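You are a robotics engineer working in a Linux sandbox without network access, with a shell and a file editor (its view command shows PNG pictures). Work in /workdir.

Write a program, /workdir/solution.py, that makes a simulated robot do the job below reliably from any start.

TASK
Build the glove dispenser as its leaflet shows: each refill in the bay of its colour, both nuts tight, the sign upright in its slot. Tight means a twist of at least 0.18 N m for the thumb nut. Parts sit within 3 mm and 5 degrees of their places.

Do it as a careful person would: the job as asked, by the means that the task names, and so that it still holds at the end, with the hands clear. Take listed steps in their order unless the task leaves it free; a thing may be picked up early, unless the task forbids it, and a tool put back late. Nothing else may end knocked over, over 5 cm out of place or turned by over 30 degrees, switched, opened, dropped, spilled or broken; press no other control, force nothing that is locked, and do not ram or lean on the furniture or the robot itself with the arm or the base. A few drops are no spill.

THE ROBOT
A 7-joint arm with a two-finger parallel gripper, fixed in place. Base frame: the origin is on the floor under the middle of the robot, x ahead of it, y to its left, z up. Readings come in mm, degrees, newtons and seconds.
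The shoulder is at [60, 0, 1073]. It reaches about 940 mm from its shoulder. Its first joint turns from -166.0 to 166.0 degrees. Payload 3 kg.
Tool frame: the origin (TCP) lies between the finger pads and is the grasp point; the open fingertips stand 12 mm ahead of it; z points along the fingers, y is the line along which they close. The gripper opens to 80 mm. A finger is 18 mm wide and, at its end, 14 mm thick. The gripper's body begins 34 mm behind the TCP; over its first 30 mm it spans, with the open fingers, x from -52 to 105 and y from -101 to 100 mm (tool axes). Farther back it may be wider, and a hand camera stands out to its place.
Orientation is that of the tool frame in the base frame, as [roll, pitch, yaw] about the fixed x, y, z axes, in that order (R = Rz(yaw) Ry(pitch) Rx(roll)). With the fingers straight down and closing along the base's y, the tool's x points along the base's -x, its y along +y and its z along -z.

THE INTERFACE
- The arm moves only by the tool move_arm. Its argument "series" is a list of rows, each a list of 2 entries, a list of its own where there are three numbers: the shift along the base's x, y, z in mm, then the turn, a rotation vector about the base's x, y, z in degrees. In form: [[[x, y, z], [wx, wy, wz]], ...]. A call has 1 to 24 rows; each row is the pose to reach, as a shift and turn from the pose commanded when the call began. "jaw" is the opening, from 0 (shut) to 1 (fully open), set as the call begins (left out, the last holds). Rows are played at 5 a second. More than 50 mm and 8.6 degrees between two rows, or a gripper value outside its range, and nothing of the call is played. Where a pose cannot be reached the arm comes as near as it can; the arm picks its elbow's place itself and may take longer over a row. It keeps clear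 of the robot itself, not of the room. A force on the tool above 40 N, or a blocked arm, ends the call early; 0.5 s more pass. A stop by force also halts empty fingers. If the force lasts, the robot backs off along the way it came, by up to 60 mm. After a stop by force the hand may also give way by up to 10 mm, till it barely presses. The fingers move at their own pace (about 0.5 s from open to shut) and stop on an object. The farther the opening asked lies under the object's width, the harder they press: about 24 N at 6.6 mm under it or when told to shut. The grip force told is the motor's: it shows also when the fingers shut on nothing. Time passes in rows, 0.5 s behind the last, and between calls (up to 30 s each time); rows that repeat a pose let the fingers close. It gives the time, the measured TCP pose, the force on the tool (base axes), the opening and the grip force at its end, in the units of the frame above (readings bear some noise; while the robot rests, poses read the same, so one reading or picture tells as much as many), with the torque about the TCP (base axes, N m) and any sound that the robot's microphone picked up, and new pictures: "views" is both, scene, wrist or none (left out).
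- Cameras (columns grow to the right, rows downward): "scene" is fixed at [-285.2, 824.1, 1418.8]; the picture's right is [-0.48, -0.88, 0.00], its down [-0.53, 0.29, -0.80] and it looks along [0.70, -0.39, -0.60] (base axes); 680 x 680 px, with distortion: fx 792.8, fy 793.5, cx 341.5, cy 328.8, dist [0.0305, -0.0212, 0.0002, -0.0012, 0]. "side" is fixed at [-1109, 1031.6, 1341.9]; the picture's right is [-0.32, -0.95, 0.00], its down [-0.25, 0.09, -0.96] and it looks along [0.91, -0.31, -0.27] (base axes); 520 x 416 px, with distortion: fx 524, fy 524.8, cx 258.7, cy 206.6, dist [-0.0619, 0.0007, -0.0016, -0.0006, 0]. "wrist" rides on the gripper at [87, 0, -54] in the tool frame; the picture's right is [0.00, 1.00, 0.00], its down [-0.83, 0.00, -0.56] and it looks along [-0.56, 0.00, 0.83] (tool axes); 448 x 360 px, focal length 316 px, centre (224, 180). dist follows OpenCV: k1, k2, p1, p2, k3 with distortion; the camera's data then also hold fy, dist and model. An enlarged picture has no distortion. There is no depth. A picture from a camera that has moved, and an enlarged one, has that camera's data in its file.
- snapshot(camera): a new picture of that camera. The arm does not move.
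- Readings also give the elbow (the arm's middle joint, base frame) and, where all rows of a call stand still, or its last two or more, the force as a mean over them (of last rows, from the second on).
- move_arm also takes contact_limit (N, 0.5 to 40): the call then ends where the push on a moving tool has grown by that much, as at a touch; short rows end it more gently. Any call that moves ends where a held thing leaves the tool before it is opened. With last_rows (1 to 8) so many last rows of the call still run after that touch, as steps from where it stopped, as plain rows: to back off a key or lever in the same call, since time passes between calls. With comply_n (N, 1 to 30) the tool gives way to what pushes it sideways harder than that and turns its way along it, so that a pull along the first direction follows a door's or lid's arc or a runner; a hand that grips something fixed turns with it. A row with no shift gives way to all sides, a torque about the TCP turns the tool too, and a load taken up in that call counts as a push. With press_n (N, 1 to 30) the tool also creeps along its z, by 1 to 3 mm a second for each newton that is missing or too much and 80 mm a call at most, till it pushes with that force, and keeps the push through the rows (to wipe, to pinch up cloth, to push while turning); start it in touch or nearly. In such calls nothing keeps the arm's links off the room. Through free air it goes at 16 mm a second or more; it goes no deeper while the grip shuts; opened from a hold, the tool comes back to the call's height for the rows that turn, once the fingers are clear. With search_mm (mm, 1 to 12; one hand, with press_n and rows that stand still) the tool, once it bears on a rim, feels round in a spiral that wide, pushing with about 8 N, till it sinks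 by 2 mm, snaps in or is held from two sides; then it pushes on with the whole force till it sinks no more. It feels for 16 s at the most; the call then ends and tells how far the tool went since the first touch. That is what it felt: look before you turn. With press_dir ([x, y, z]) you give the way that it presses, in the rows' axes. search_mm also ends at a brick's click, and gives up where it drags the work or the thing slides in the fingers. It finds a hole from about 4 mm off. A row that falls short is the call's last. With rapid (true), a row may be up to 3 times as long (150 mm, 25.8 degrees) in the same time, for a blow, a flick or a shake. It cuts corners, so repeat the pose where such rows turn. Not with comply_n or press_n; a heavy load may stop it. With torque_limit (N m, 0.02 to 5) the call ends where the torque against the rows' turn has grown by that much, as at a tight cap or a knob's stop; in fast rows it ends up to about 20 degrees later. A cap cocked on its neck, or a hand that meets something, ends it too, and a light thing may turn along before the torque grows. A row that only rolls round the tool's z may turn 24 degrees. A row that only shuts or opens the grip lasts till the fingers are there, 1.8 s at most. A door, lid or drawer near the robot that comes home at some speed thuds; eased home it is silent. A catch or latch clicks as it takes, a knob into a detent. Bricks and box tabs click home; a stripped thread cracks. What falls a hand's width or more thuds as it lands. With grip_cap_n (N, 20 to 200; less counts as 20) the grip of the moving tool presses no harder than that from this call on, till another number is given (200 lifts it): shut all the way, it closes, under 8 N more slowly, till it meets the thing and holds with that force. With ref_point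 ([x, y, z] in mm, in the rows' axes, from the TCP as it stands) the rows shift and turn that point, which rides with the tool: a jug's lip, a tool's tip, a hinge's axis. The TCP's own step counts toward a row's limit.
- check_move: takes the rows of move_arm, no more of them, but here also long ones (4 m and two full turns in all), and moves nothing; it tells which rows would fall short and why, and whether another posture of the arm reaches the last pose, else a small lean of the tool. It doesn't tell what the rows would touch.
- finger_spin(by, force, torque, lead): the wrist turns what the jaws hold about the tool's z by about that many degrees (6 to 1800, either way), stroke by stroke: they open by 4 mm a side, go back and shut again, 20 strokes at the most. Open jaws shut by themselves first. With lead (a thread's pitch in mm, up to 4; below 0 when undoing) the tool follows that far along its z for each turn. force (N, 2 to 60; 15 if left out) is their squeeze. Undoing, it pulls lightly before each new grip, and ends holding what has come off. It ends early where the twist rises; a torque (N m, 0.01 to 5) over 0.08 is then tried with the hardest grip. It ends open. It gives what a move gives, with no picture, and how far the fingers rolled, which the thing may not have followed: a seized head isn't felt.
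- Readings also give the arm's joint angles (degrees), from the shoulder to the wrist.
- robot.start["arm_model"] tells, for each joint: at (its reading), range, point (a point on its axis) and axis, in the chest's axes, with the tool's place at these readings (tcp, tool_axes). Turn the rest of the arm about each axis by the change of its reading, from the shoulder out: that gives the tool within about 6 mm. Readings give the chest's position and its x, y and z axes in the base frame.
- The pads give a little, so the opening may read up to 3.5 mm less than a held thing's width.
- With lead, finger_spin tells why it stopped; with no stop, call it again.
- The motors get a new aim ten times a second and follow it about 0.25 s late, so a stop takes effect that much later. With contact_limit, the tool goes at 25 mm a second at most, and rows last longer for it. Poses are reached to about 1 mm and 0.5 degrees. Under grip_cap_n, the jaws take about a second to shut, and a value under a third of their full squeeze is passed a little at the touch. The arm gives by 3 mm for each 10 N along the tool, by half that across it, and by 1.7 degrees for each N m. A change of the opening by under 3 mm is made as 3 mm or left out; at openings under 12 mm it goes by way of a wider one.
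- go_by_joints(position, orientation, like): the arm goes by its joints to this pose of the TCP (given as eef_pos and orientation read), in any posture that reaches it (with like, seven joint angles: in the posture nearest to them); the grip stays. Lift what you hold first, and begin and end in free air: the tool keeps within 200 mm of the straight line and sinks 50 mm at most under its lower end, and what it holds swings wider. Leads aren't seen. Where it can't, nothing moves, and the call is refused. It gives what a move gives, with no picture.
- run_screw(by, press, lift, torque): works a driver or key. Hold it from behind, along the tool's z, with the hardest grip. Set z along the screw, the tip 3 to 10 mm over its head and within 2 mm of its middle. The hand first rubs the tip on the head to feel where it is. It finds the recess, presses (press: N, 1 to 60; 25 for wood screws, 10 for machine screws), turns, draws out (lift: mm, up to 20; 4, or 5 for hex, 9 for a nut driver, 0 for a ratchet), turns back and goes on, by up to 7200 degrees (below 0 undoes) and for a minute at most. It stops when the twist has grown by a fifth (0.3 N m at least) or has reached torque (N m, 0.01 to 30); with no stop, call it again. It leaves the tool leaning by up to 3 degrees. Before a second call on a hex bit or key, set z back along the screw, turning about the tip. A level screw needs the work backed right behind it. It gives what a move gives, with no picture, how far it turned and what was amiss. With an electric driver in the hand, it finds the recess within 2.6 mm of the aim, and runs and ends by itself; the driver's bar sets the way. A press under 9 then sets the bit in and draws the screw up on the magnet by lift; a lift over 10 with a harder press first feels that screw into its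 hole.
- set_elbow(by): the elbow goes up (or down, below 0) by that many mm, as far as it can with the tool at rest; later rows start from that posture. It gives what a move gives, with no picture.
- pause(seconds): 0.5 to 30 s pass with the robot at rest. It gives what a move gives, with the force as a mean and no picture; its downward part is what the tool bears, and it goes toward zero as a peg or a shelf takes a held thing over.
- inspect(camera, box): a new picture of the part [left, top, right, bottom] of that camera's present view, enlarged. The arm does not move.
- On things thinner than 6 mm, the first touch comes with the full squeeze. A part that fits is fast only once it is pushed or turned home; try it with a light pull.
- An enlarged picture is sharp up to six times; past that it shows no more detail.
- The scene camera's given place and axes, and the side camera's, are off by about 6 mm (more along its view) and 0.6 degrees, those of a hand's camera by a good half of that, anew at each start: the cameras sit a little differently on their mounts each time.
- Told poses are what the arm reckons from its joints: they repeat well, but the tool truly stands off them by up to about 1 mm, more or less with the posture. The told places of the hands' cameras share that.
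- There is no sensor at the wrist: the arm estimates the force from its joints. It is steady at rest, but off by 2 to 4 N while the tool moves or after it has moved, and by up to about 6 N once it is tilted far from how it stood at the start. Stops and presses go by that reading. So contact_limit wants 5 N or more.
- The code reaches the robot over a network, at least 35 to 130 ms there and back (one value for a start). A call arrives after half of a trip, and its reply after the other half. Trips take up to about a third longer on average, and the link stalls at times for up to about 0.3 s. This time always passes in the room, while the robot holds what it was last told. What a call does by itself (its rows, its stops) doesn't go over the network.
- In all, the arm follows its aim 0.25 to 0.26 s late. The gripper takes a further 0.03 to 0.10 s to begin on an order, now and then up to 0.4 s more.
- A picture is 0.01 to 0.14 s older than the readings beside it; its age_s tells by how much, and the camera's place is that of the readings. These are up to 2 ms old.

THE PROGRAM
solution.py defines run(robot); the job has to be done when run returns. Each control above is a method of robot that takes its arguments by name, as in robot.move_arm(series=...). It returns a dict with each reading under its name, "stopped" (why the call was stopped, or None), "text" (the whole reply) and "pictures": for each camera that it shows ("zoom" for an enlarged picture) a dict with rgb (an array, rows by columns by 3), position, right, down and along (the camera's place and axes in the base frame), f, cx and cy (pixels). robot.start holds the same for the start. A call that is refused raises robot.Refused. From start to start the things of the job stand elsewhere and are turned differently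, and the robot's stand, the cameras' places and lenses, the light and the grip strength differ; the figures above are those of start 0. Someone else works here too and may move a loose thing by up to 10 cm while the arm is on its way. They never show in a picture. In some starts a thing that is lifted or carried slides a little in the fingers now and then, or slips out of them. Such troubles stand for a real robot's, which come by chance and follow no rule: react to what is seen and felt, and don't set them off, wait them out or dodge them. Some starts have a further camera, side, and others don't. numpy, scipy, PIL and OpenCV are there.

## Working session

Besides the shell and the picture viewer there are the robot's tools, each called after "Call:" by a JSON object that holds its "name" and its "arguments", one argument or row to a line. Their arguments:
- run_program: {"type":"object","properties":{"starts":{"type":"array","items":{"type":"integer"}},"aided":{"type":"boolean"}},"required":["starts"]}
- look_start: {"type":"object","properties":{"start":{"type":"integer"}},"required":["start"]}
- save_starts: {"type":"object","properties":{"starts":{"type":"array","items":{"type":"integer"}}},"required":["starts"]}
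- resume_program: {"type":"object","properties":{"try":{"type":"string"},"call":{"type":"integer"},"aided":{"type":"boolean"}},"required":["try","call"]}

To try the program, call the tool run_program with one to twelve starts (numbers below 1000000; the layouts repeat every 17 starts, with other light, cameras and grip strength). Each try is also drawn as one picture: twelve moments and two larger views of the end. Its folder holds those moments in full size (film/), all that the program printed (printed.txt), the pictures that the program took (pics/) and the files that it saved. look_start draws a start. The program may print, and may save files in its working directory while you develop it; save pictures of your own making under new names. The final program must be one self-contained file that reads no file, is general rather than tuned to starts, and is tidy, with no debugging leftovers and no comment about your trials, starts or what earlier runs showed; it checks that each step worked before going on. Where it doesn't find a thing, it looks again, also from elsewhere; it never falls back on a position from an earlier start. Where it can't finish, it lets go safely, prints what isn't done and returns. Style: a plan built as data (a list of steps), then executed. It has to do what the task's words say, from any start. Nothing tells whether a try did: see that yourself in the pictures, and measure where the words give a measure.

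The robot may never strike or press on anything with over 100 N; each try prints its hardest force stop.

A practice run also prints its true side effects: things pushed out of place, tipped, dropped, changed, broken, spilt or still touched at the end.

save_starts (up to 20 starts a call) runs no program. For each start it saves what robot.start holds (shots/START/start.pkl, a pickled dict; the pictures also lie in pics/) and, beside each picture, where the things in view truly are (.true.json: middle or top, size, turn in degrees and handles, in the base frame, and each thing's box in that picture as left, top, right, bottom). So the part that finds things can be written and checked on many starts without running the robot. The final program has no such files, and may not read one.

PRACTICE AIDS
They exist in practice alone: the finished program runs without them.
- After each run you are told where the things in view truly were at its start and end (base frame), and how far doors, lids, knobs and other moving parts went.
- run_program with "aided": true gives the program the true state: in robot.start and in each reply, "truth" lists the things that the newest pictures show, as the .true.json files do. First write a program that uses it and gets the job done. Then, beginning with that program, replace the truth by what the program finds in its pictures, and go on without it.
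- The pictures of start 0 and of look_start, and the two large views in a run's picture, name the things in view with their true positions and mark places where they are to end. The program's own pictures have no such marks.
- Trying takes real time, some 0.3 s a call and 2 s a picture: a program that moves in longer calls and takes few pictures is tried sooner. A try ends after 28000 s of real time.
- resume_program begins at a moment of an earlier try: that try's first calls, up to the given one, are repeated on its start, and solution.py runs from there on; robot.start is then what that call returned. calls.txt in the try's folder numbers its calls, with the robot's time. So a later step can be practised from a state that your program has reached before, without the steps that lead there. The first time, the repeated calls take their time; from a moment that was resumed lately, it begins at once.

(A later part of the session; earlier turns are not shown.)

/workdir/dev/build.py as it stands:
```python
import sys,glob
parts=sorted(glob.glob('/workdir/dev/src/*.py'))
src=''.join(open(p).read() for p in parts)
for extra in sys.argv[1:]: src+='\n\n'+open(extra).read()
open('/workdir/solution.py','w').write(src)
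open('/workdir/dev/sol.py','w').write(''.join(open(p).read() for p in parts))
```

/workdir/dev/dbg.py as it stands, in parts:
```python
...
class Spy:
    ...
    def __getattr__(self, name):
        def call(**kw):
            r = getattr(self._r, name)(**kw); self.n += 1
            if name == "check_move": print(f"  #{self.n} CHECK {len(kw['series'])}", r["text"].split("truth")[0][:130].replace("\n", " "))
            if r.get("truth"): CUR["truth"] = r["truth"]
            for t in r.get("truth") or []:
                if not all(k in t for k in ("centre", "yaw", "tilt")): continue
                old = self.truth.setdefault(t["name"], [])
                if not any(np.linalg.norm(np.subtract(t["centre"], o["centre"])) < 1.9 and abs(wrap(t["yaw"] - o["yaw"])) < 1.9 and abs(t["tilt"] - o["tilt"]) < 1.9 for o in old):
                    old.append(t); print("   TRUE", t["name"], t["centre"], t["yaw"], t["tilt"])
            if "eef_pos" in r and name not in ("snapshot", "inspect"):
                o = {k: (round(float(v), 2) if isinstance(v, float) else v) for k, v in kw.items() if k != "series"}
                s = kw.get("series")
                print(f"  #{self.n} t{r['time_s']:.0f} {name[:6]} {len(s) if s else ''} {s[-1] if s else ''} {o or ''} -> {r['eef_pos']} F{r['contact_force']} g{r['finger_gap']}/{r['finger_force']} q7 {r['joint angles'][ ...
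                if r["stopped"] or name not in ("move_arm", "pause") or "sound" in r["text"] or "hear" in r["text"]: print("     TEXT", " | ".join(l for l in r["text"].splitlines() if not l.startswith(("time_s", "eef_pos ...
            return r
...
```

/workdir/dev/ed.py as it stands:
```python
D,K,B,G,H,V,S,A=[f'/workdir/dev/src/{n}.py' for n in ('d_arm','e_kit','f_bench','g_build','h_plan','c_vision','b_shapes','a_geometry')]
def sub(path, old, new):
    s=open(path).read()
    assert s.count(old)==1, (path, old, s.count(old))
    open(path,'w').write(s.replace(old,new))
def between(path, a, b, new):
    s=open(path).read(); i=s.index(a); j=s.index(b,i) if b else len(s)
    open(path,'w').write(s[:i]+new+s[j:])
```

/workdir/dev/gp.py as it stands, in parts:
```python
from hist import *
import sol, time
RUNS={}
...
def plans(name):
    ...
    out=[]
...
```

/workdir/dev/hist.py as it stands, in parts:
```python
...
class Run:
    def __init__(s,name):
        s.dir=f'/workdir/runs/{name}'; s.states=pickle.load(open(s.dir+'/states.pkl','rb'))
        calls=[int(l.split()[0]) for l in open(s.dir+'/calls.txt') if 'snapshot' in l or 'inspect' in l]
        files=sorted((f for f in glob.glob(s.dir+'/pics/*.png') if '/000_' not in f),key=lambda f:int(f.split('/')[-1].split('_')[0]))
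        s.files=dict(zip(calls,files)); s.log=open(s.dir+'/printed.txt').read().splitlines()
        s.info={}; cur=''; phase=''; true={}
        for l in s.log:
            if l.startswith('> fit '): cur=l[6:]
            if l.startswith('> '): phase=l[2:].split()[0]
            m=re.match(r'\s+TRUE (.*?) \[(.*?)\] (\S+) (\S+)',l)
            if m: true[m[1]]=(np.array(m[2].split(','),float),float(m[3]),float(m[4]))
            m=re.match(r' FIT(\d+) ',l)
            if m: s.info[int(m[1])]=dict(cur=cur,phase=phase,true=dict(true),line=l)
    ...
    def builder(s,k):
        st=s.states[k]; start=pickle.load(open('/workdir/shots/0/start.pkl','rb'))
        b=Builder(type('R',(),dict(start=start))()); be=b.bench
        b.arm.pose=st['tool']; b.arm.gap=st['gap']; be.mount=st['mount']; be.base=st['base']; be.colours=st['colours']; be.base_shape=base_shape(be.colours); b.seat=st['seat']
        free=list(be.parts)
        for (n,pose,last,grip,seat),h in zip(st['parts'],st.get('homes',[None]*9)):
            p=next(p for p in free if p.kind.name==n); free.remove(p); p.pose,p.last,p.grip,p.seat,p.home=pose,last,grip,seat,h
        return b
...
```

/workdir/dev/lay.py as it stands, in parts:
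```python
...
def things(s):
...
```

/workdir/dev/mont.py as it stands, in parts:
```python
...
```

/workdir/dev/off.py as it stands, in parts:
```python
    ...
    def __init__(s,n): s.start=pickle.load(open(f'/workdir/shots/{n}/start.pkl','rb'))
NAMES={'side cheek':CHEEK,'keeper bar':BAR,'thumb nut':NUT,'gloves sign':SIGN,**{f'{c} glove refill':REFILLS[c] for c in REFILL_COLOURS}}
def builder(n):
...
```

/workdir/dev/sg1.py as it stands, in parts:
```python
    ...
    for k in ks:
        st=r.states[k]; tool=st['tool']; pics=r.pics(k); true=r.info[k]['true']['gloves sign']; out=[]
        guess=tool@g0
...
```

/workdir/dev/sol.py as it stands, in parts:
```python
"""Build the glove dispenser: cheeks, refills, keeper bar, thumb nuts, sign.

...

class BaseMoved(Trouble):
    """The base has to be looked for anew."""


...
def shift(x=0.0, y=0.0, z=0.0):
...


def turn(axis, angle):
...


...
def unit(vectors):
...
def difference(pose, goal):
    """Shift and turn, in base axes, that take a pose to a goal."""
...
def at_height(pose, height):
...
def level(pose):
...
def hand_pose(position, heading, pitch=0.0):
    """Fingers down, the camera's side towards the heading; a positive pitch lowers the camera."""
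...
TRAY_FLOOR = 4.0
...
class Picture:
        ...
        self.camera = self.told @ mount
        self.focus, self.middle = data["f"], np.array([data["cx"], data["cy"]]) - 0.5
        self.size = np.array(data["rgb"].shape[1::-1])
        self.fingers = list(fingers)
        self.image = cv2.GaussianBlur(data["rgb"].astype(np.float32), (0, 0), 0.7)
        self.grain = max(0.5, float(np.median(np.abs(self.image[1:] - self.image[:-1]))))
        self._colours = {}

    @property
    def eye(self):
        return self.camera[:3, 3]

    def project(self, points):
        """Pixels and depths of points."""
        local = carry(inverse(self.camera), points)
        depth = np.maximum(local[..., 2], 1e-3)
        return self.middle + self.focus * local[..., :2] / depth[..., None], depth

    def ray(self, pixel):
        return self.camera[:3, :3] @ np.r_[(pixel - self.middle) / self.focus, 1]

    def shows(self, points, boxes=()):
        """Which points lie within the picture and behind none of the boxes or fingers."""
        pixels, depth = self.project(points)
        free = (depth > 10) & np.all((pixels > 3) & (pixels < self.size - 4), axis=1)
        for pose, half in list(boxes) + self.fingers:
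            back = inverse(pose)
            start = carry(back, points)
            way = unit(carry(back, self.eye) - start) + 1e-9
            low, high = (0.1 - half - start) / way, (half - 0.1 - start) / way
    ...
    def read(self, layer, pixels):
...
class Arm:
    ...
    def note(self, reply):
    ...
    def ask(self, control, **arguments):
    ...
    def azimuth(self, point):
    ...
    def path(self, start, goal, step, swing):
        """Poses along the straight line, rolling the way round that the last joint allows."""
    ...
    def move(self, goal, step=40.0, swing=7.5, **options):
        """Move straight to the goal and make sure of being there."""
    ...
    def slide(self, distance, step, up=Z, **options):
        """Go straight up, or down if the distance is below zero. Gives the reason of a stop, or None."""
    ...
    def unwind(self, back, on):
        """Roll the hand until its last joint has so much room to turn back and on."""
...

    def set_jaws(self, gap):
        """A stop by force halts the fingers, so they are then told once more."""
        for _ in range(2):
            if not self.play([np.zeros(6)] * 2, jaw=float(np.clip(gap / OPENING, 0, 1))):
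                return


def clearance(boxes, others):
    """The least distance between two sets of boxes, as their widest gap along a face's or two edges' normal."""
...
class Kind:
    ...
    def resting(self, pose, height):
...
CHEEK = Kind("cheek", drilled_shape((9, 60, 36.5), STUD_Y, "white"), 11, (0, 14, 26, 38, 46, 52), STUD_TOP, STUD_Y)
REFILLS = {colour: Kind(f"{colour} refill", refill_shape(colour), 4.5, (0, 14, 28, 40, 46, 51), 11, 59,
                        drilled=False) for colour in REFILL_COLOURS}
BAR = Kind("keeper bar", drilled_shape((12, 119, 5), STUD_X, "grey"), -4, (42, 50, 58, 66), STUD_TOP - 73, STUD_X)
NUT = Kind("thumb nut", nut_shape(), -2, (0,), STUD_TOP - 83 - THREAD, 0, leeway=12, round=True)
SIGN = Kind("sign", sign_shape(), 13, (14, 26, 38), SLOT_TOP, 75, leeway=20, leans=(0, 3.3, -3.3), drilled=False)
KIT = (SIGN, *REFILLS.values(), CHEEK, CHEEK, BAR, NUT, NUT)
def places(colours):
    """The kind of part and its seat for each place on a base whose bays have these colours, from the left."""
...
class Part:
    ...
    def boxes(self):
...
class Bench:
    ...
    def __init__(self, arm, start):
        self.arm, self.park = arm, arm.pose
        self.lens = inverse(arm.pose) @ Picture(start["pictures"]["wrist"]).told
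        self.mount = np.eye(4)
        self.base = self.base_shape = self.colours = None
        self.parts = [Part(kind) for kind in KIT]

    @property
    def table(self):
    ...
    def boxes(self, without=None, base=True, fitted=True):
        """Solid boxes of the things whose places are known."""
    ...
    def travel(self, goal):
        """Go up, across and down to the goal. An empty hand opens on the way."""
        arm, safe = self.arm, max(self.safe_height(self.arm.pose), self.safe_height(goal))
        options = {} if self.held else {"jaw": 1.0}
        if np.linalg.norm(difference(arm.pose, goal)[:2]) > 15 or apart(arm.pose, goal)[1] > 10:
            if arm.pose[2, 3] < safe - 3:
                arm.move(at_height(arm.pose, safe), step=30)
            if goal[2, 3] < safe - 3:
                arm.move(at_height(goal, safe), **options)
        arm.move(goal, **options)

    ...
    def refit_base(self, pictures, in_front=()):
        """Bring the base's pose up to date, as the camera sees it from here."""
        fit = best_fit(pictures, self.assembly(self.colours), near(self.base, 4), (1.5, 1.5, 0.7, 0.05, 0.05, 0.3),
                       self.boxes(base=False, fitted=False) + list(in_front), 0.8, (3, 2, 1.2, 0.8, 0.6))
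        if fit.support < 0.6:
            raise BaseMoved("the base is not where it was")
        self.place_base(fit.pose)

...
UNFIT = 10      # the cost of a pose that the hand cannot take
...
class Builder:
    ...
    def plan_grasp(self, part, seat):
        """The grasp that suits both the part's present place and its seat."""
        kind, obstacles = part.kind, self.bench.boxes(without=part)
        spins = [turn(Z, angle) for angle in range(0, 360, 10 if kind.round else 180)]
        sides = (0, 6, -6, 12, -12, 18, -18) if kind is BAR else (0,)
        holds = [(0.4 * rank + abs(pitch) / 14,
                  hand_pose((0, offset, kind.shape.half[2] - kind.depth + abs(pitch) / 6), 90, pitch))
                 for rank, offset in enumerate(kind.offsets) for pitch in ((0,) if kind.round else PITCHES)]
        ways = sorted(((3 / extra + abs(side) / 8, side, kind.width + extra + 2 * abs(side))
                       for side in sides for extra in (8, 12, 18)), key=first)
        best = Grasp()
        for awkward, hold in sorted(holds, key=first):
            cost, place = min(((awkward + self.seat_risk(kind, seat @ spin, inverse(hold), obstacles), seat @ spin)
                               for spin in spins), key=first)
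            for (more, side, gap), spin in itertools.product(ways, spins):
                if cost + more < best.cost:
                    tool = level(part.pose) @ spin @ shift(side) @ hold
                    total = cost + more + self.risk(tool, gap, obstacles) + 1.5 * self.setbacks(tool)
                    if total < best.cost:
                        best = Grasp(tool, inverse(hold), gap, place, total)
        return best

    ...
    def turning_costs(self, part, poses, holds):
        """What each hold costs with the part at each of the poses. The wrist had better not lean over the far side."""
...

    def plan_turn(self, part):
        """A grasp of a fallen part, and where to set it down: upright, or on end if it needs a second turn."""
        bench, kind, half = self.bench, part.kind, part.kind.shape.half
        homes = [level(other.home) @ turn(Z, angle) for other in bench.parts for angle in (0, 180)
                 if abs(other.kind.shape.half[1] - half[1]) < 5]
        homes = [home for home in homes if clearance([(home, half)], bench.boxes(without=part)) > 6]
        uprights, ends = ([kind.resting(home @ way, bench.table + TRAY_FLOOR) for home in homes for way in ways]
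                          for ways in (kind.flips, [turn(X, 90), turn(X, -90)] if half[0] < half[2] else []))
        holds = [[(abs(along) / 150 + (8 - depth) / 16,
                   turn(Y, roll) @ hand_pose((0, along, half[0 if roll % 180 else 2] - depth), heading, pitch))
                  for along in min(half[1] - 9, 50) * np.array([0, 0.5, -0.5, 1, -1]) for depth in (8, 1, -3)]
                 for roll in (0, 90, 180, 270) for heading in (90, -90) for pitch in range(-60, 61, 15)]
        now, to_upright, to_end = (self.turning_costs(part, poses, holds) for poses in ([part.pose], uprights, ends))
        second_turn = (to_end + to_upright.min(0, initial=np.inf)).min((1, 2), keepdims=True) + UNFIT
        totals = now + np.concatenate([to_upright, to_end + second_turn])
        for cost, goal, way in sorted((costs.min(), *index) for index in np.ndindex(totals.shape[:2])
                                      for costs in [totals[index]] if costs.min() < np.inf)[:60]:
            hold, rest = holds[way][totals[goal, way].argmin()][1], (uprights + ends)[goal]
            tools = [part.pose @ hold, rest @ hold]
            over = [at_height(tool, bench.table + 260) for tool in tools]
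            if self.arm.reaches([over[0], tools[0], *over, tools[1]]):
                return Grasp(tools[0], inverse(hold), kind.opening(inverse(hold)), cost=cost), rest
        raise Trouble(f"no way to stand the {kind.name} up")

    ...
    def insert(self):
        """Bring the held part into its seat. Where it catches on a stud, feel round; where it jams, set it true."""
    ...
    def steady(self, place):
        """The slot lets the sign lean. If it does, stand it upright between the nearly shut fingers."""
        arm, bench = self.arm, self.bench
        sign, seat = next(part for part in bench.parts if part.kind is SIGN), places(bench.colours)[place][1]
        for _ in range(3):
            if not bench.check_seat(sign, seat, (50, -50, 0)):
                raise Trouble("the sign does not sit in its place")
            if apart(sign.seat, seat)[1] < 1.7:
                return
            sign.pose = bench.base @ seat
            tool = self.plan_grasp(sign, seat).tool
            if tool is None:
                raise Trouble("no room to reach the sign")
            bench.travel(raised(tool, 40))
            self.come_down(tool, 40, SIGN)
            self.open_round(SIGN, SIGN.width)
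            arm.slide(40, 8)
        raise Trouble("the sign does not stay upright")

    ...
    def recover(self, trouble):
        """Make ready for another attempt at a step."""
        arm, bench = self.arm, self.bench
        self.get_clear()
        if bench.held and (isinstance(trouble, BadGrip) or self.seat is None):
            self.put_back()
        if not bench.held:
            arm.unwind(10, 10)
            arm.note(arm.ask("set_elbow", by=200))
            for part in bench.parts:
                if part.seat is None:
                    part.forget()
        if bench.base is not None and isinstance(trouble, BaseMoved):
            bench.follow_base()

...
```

```bash
cd /workdir/dev; cat > mv.py <<'EOF'
from hist import *
from lay import things
KN={'side cheek':CHEEK,'keeper bar':BAR,'thumb nut':NUT,'gloves sign':SIGN,**{f'{c} glove refill':REFILLS[c] for c in REFILLS}}
for d in sorted(glob.glob('/workdir/runs/02[1-7]_start*')):
    L=open(d+'/printed.txt').read().splitlines()
    for i,l in enumerate(L):
        if l.startswith('! surround') and 'not where it was' in l and 'BaseMoved' not in l:
            tr=[re.sub(r'\s+',' ',x) for x in L[max(0,i-14):i+14] if 'TRUE' in x]
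            nm=l.split('the ')[1].split(' is')[0]
            allt=[re.sub(r'\s+',' ',x) for x in L[:i+14] if 'TRUE' in x and nm.split()[0] in x]
            print(d.split('/')[-1],nm,allt[-3:]); break
T=things(0)
for s in (0,3,8):
  T=things(s); tr=[t for t in T if t['name']=='refill tray']
  if tr:
    t0=tr[0]; a=np.radians(t0['yaw']); u=np.array([np.cos(a),np.sin(a)]); v=np.array([-u[1],u[0]])
    print(t0['size'],[(t['name'],round((np.array(t['centre'][:2])-t0['centre'][:2])@u),round((np.array(t['centre'][:2])-t0['centre'][:2])@v)) for t in T if 'cheek' in t['name'] or 'glove refill' in t['name']])
EOF
python mv.py
```

```text
025_start18 orange refill [' TRUE orange glove refill [141.0, 737.0, 760.0] -47.0 0', ' TRUE orange glove refill [114.0, 780.0, 760.0] -36.0 0']
025_start22 blue refill [' TRUE blue glove refill [261.0, 752.0, 760.0] -46.0 0', ' TRUE blue glove refill [257.0, 722.0, 760.0] -45.0 0']
026_start27 green refill [' TRUE green glove refill [237.0, 714.0, 760.0] -47.0 0', ' TRUE green glove refill [169.0, 738.0, 760.0] -49.0 0']
027_start1 green refill [' TRUE green glove refill [97.0, 785.0, 923.0] -48.0 1', ' TRUE green glove refill [181.0, 707.0, 921.0] -2.0 1', ' TRUE green glove refill [247.0, 711.0, 768.0] 135.0 91']
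027_start2 orange refill [' TRUE orange glove refill [391.0, 685.0, 760.0] -46.0 0', ' TRUE orange glove refill [334.0, 737.0, 760.0] -51.0 0']
[200.0, 330.0, 11.0] [('side cheek', -39, -78), ('side cheek', 40, -78), ('blue glove refill', -66, 78), ('green glove refill', 0, 78), ('orange glove refill', 66, 78)]
[200.0, 330.0, 11.0] [('side cheek', -41, -78), ('side cheek', 39, -78), ('blue glove refill', -66, 78), ('green glove refill', 0, 78), ('orange glove refill', 66, 77)]
[200.0, 330.0, 11.0] [('side cheek', -40, -78), ('side cheek', 41, -78), ('blue glove refill', -66, 78), ('green glove refill', -1, 79), ('orange glove refill', 65, 79)]
```

```bash
cd /workdir; python - <<'EOF'
import sys; sys.path.insert(0,'/workdir/dev')
from ed import *
sub(B,"""        self.parts = [Part(kind) for kind in KIT]
""","""        self.parts = [Part(kind) for kind in KIT]
        self.sign = self.parts[KIT.index(SIGN)]
""")
sub(G,"""        sign, seat = next(part for part in bench.parts if part.kind is SIGN), places(bench.colours)[place][1]
""","""        sign, seat = bench.sign, places(bench.colours)[place][1]
""")
sub(G,'''        """The grasp that suits both the part's present place and its seat."""
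        kind, obstacles = part.kind, self.bench.boxes(without=part)
''','''        """The grasp that suits both the part's present place and its seat.

        The bar may be taken from one side with wide open fingers, but not so that one ends up behind the tray's rim.
        """
        kind, obstacles = part.kind, self.bench.boxes(without=part)
        inward = unit(difference(part.pose, self.bench.sign.home)[:3])
''')
sub(G,"""                if cost + more < best.cost:
                    tool = level(part.pose) @ spin @ shift(side) @ hold
""","""                if cost + more < best.cost and (side > 0) - ... :
""") if 0 else None
sub(G,"""                if cost + more < best.cost:
                    tool = level(part.pose) @ spin @ shift(side) @ hold
                    total""","""                lying = level(part.pose) @ spin
                if cost + more < best.cost and side * np.sign(lying[:3, 0] @ inward) >= -6:
                    tool = lying @ shift(side) @ hold
                    total""")
sub(K,"(42, 50, 58, 66)","(42, 50, 58, 66, 74, 82)")
between(G,"    def plan_turn(self, part):","        for cost, goal, way in sorted(",'''    def plan_turn(self, part):
        """A grasp of a fallen part and where to set it down: upright, or else on end or on its side for a next turn."""
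        bench, kind, half = self.bench, part.kind, part.kind.shape.half
        homes = [level(other.home) @ turn(Z, angle) for other in bench.parts for angle in (0, 180)
                 if abs(other.kind.shape.half[1] - half[1]) < 5]
        holds = [[(abs(along) / 150 + (8 - depth) / 16,
                   turn(Y, roll) @ hand_pose((0, along, half[0 if roll % 180 else 2] - depth), heading, pitch))
                  for along in min(half[1] - 9, 50) * np.array([0, 0.5, -0.5, 1, -1]) for depth in (8, 1, -3)]
                 for roll in (0, 90, 180, 270) for heading in (90, -90) for pitch in range(-60, 61, 15)]
        stages = [kind.flips] + [[turn(axis, 90), turn(axis, -90)] for axis in (X, Y) if half[0] < half[2]]
        rests, onward = [], np.zeros((0, len(holds), len(holds[0])))
        for ways in stages:
            poses = [kind.resting(home @ way, bench.table + TRAY_FLOOR) for home in homes for way in ways]
            poses = [pose for pose in poses if clearance([(pose, half)], bench.boxes(without=part)) > 6]
            costs = self.turning_costs(part, poses, holds)
            if ways is not stages[0]:
                costs += (costs + onward.min(0, initial=np.inf)).min((1, 2), keepdims=True) + UNFIT
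            rests, onward = rests + poses, np.concatenate([onward, costs])
        totals = self.turning_costs(part, [part.pose], holds) + onward
''')
sub(G,"(uprights + ends)[goal]","rests[goal]")
sub(G,"""            arm.unwind(10, 10)
            arm.note(arm.ask("set_elbow", by=200))
""","""            arm.unwind(10, 10)
""")
sub(D,'''    def set_jaws(self, gap):''','''    @property
    def wound_up(self):
        """Whether the shoulder's joints have crept round against each other, so that one may soon meet its end."""
        return abs(self.joints[0] - self.azimuth(self.pose[:3, 3])) > 85

    def unwind_shoulder(self):
        """Rise, and go by the joints to the posture of the start, a little higher up."""
        start = self.robot.start
        position = (np.array(start["eef_pos"]) + Z * 60).tolist()
        self.slide(position[2] - self.pose[2, 3], 25)
        self.note(self.ask("go_by_joints", position=position, orientation=start["orientation"],
                           like=start["joint angles"]))

    def set_jaws(self, gap):''')
sub(B,"""            if arm.pose[2, 3] < safe - 3:
                arm.move(at_height(arm.pose, safe), step=30)
""","""            if arm.wound_up and not self.held:
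                arm.unwind_shoulder()
            if arm.pose[2, 3] < safe - 3:
                arm.move(at_height(arm.pose, safe), step=30)
""")
sub('/workdir/dev/dbg.py',"""q7 {r['joint angles'][6]} ez {r['elbow'][2]:.0f}""","""q{[round(q) for q in r['joint angles']]}""")
sub('/workdir/dev/hist.py',"p.pose,p.last,p.grip,p.seat,p.home=pose,last,grip,seat,h","p.pose,p.last,p.grip,p.seat,p.home=pose,last,grip,seat,(pose if h is None else h)")
EOF
python dev/build.py; cd dev; python ft2.py; python gp.py
```

```text
('027_start0', 13, 'cheek') up [0.18 0.03 0.98] rel [109.46  -1.03  49.16] cost 0.0 toolz [-0.06  0.28 -0.96] rest [0. 0. 1.] 8.4s
('027_start0', 32, 'blue refill') up [ 0.    1.   -0.01] rel [-171.96  -39.01   50.81] cost 1.0 toolz [ 0.6   0.63 -0.49] rest [0. 0. 1.] 6.1s
('027_start1', 36, 'green refill') up [-1. -0.  0.] rel [44.89 73.23 35.98] cost 23.3 toolz [ 0. -0. -1.] rest [-1.  0.  0.] 9.2s
('027_start10', 14, 'cheek') up [1.   0.   0.01] rel [ 193.41 -179.02    2.01] cost 13.9 toolz [ 0.26  0.66 -0.71] rest [ 0. -1.  0.] 5.4s
('027_start11', 13, 'cheek') up [-1.    0.    0.01] rel [-239.69 -158.21    1.96] cost 13.9 toolz [ 0.08  0.7  -0.71] rest [0. 1. 0.] 6.7s
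('027_start2', 13, 'cheek') up [-1.   -0.    0.02] rel [48.19 -3.78 21.04] cost 13.7 toolz [ 0.58  0.4  -0.71] rest [0. 1. 0.] 8.3s
('027_start2', 39, 'blue refill') up [-1.    0.01  0.01] rel [-17.37  -4.42  31.04] cost 12.9 toolz [ 0.63  0.6  -0.49] rest [ 0. -1.  0.] 9.3s
('027_start3', 13, 'cheek') up [-1.   -0.08  0.03] rel [-15.8  340.2    6.77] cost 17.7 toolz [-0.33  0.68 -0.65] rest [0. 1. 0.] 9.0s
('027_start3', 50, 'green refill') up [-0.36  0.08  0.93] rel [ 0.9  -2.56 45.56] cost 1.6 toolz [ 0.55 -0.43 -0.72] rest [0. 0. 1.] 12.5s
('027_start4', 48, 'orange refill') up [0.24 0.11 0.96] rel [ 57.51 -14.09  45.66] cost 1.3 toolz [ 0.28 -0.02 -0.96] rest [0. 0. 1.] 14.2s
('027_start5', 13, 'cheek') up [-1.   -0.    0.01] rel [197.56  11.7   -1.69] cost 13.9 toolz [ 0.68 -0.2  -0.71] rest [ 0. -1.  0.] 6.7s
('027_start7', 14, 'cheek') up [0.95 0.2  0.24] rel [ 32.68 102.5   17.54] cost 25.9 toolz [ 0.25  0.02 -0.97] rest [1. 0. 0.] 6.7s
('027_start8', 14, 'cheek') up [1. 0. 0.] rel [-37.11 216.05   1.44] cost 14.9 toolz [ 0.17  0.47 -0.87] rest [ 0. -1.  0.] 5.7s
('027_start9', 13, 'cheek') up [-0.7  -0.02  0.72] rel [167.37  50.04  21.6 ] cost 2.7 toolz [-0.47  0.51 -0.72] rest [0. 0. 1.] 5.8s
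0 026_start34 0.2/g36/o0/p0 0.7/g36/o0/p7 2.1/g58/o14/p7 1.2/g52/o14/p0 0.7/g58/o-0/p0 3.4/g78/o42/p7 0.2/g44/o0/p0 1.7/g44/o0/p0 0.2/g22/o14/p0
1 025_start18 0.7/g36/o0/p7 0.7/g36/o0/p7 3.1/g52/o28/p20 1.5/g52/o0/p7 0.7/g58/o-0/p0 1.0/g42/o50/p0 1.5/g44/o0/p0 right t NONE 0.2/g22/o14/p0
2 025_start19 0.2/g36/o0/p0 0.7/g36/o0/p7 2.1/g52/o-0/p14 1.2/g52/o14/p0 0.7/g58/o-0/p0 2.3/g54/o50/p0 0.2/g44/o0/p0 2.0/g44/o0/p0 0.2/g22/o14/p0
3 025_start20 0.2/g36/o0/p0 0.3/g36/o0/p0 0.9/g52/o-0/p0 0.8/g52/o-0/p0 0.7/g58/o-0/p0 0.8/g42/o42/p0 0.2/g44/o0/p0 0.3/g44/o0/p0 0.2/g22/o14/p0
4 025_start21 0.2/g36/o0/p0 0.2/g36/o0/p0 1.0/g52/o-0/p0 0.8/g52/o-0/p0 0.7/g58/o-0/p0 1.0/g42/o50/p0 0.2/g44/o0/p0 2.2/g44/o0/p0 0.2/g22/o14/p0
5 025_start22 0.6/g36/o0/p0 0.2/g36/o0/p0 1.2/g52/o-0/p0 0.8/g52/o-0/p0 0.7/g58/o-0/p0 0.6/g42/o42/p0 0.7/g44/o0/p0 0.2/g44/o0/p0 0.2/g22/o14/p0
6 026_start23 0.2/g36/o0/p0 0.7/g36/o0/p7 1.4/g52/o0/p7 0.8/g52/o-0/p0 1.5/g58/o28/p0 1.0/g42/o50/p0 0.2/g44/o0/p0 1.5/g44/o0/p0 0.2/g22/o14/p0
7 026_start24 0.7/g36/o0/p7 1.3/g36/o0/p7 1.8/g52/o14/p7 1.2/g52/o14/p0 0.7/g58/o-0/p0 1.0/g42/o50/p0 0.2/g44/o0/p0 2.3/g44/o0/p0 0.2/g22/o14/p0
8 026_start25 0.7/g36/o0/p7 0.7/g36/o0/p7 2.5/g52/o0/p20 1.9/g52/o-0/p14 1.2/g58/o0/p7 1.0/g42/o50/p0 0.2/g44/o0/p0 2.0/g44/o0/p0 0.2/g22/o14/p0
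9 026_start26 0.2/g36/o0/p0 0.2/g36/o0/p0 1.0/g48/o-0/p0 0.8/g52/o-0/p0 1.1/g58/o14/p0 1.0/g42/o42/p7 0.2/g44/o0/p0 2.0/g44/o0/p0 0.2/g22/o14/p0
10 026_start27 0.2/g36/o0/p0 0.2/g36/o0/p0 0.8/g52/o-0/p0 1.0/g52/o-0/p0 0.7/g58/o-0/p0 1.0/g42/o50/p0 0.2/g44/o0/p0 1.7/g44/o0/p0 0.2/g22/o14/p0
11 026_start28 0.2/g36/o0/p0 0.2/g36/o0/p0 1.3/g52/o0/p7 0.9/g52/o-0/p0 0.7/g58/o-0/p0 2.2/g66/o42/p0 0.2/g44/o0/p0 0.2/g44/o0/p0 0.2/g22/o14/p0
12 026_start29 0.2/g36/o0/p0 0.2/g36/o0/p0 2.6/g52/o0/p16 1.0/g48/o-0/p0 0.7/g58/o-0/p0 1.0/g42/o50/p0 0.2/g44/o0/p0 1.7/g44/o0/p0 0.2/g22/o14/p0
13 026_start30 0.2/g36/o0/p0 0.7/g36/o0/p7 2.5/g52/o14/p14 1.4/g52/o0/p8 1.0/g58/o-0/p0 1.4/g42/o50/p0 0.2/g44/o0/p0 1.9/g44/o0/p0 0.2/g22/o14/p0
14 026_start31 0.2/g36/o0/p0 0.7/g36/o0/p7 1.8/g52/o14/p7 0.8/g52/o-0/p0 1.6/g58/o28/p0 1.1/g42/o42/p7 0.2/g44/o0/p0 3.0/g44/o0/p0 0.2/g22/o14/p0
15 026_start32 0.7/g36/o0/p7 0.7/g36/o0/p7 0.9/g52/o-0/p0 0.8/g52/o-0/p0 0.7/g58/o-0/p0 1.0/g42/o50/p0 0.2/g44/o0/p0 2.0/g44/o0/p0 0.2/g22/o14/p0
16 026_start33 0.4/g36/o0/p0 0.7/g36/o0/p7 1.7/g52/o0/p8 1.1/g52/o-0/p0 0.7/g58/o-0/p0 1.7/g42/o50/p0 0.2/g44/o0/p0 1.8/g44/o0/p0 1.3/g22/o14/p14
```

```bash
cd /workdir; python dev/build.py dev/dbg.py; python dev/names.py | head
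```

```text
unused placed pose
unused ring up
unused paint colour
unused paint face
unused edges_from number
unused finger_boxes gap
unused near pose
unused layer inside
unused search_terms total
unused slide up
```

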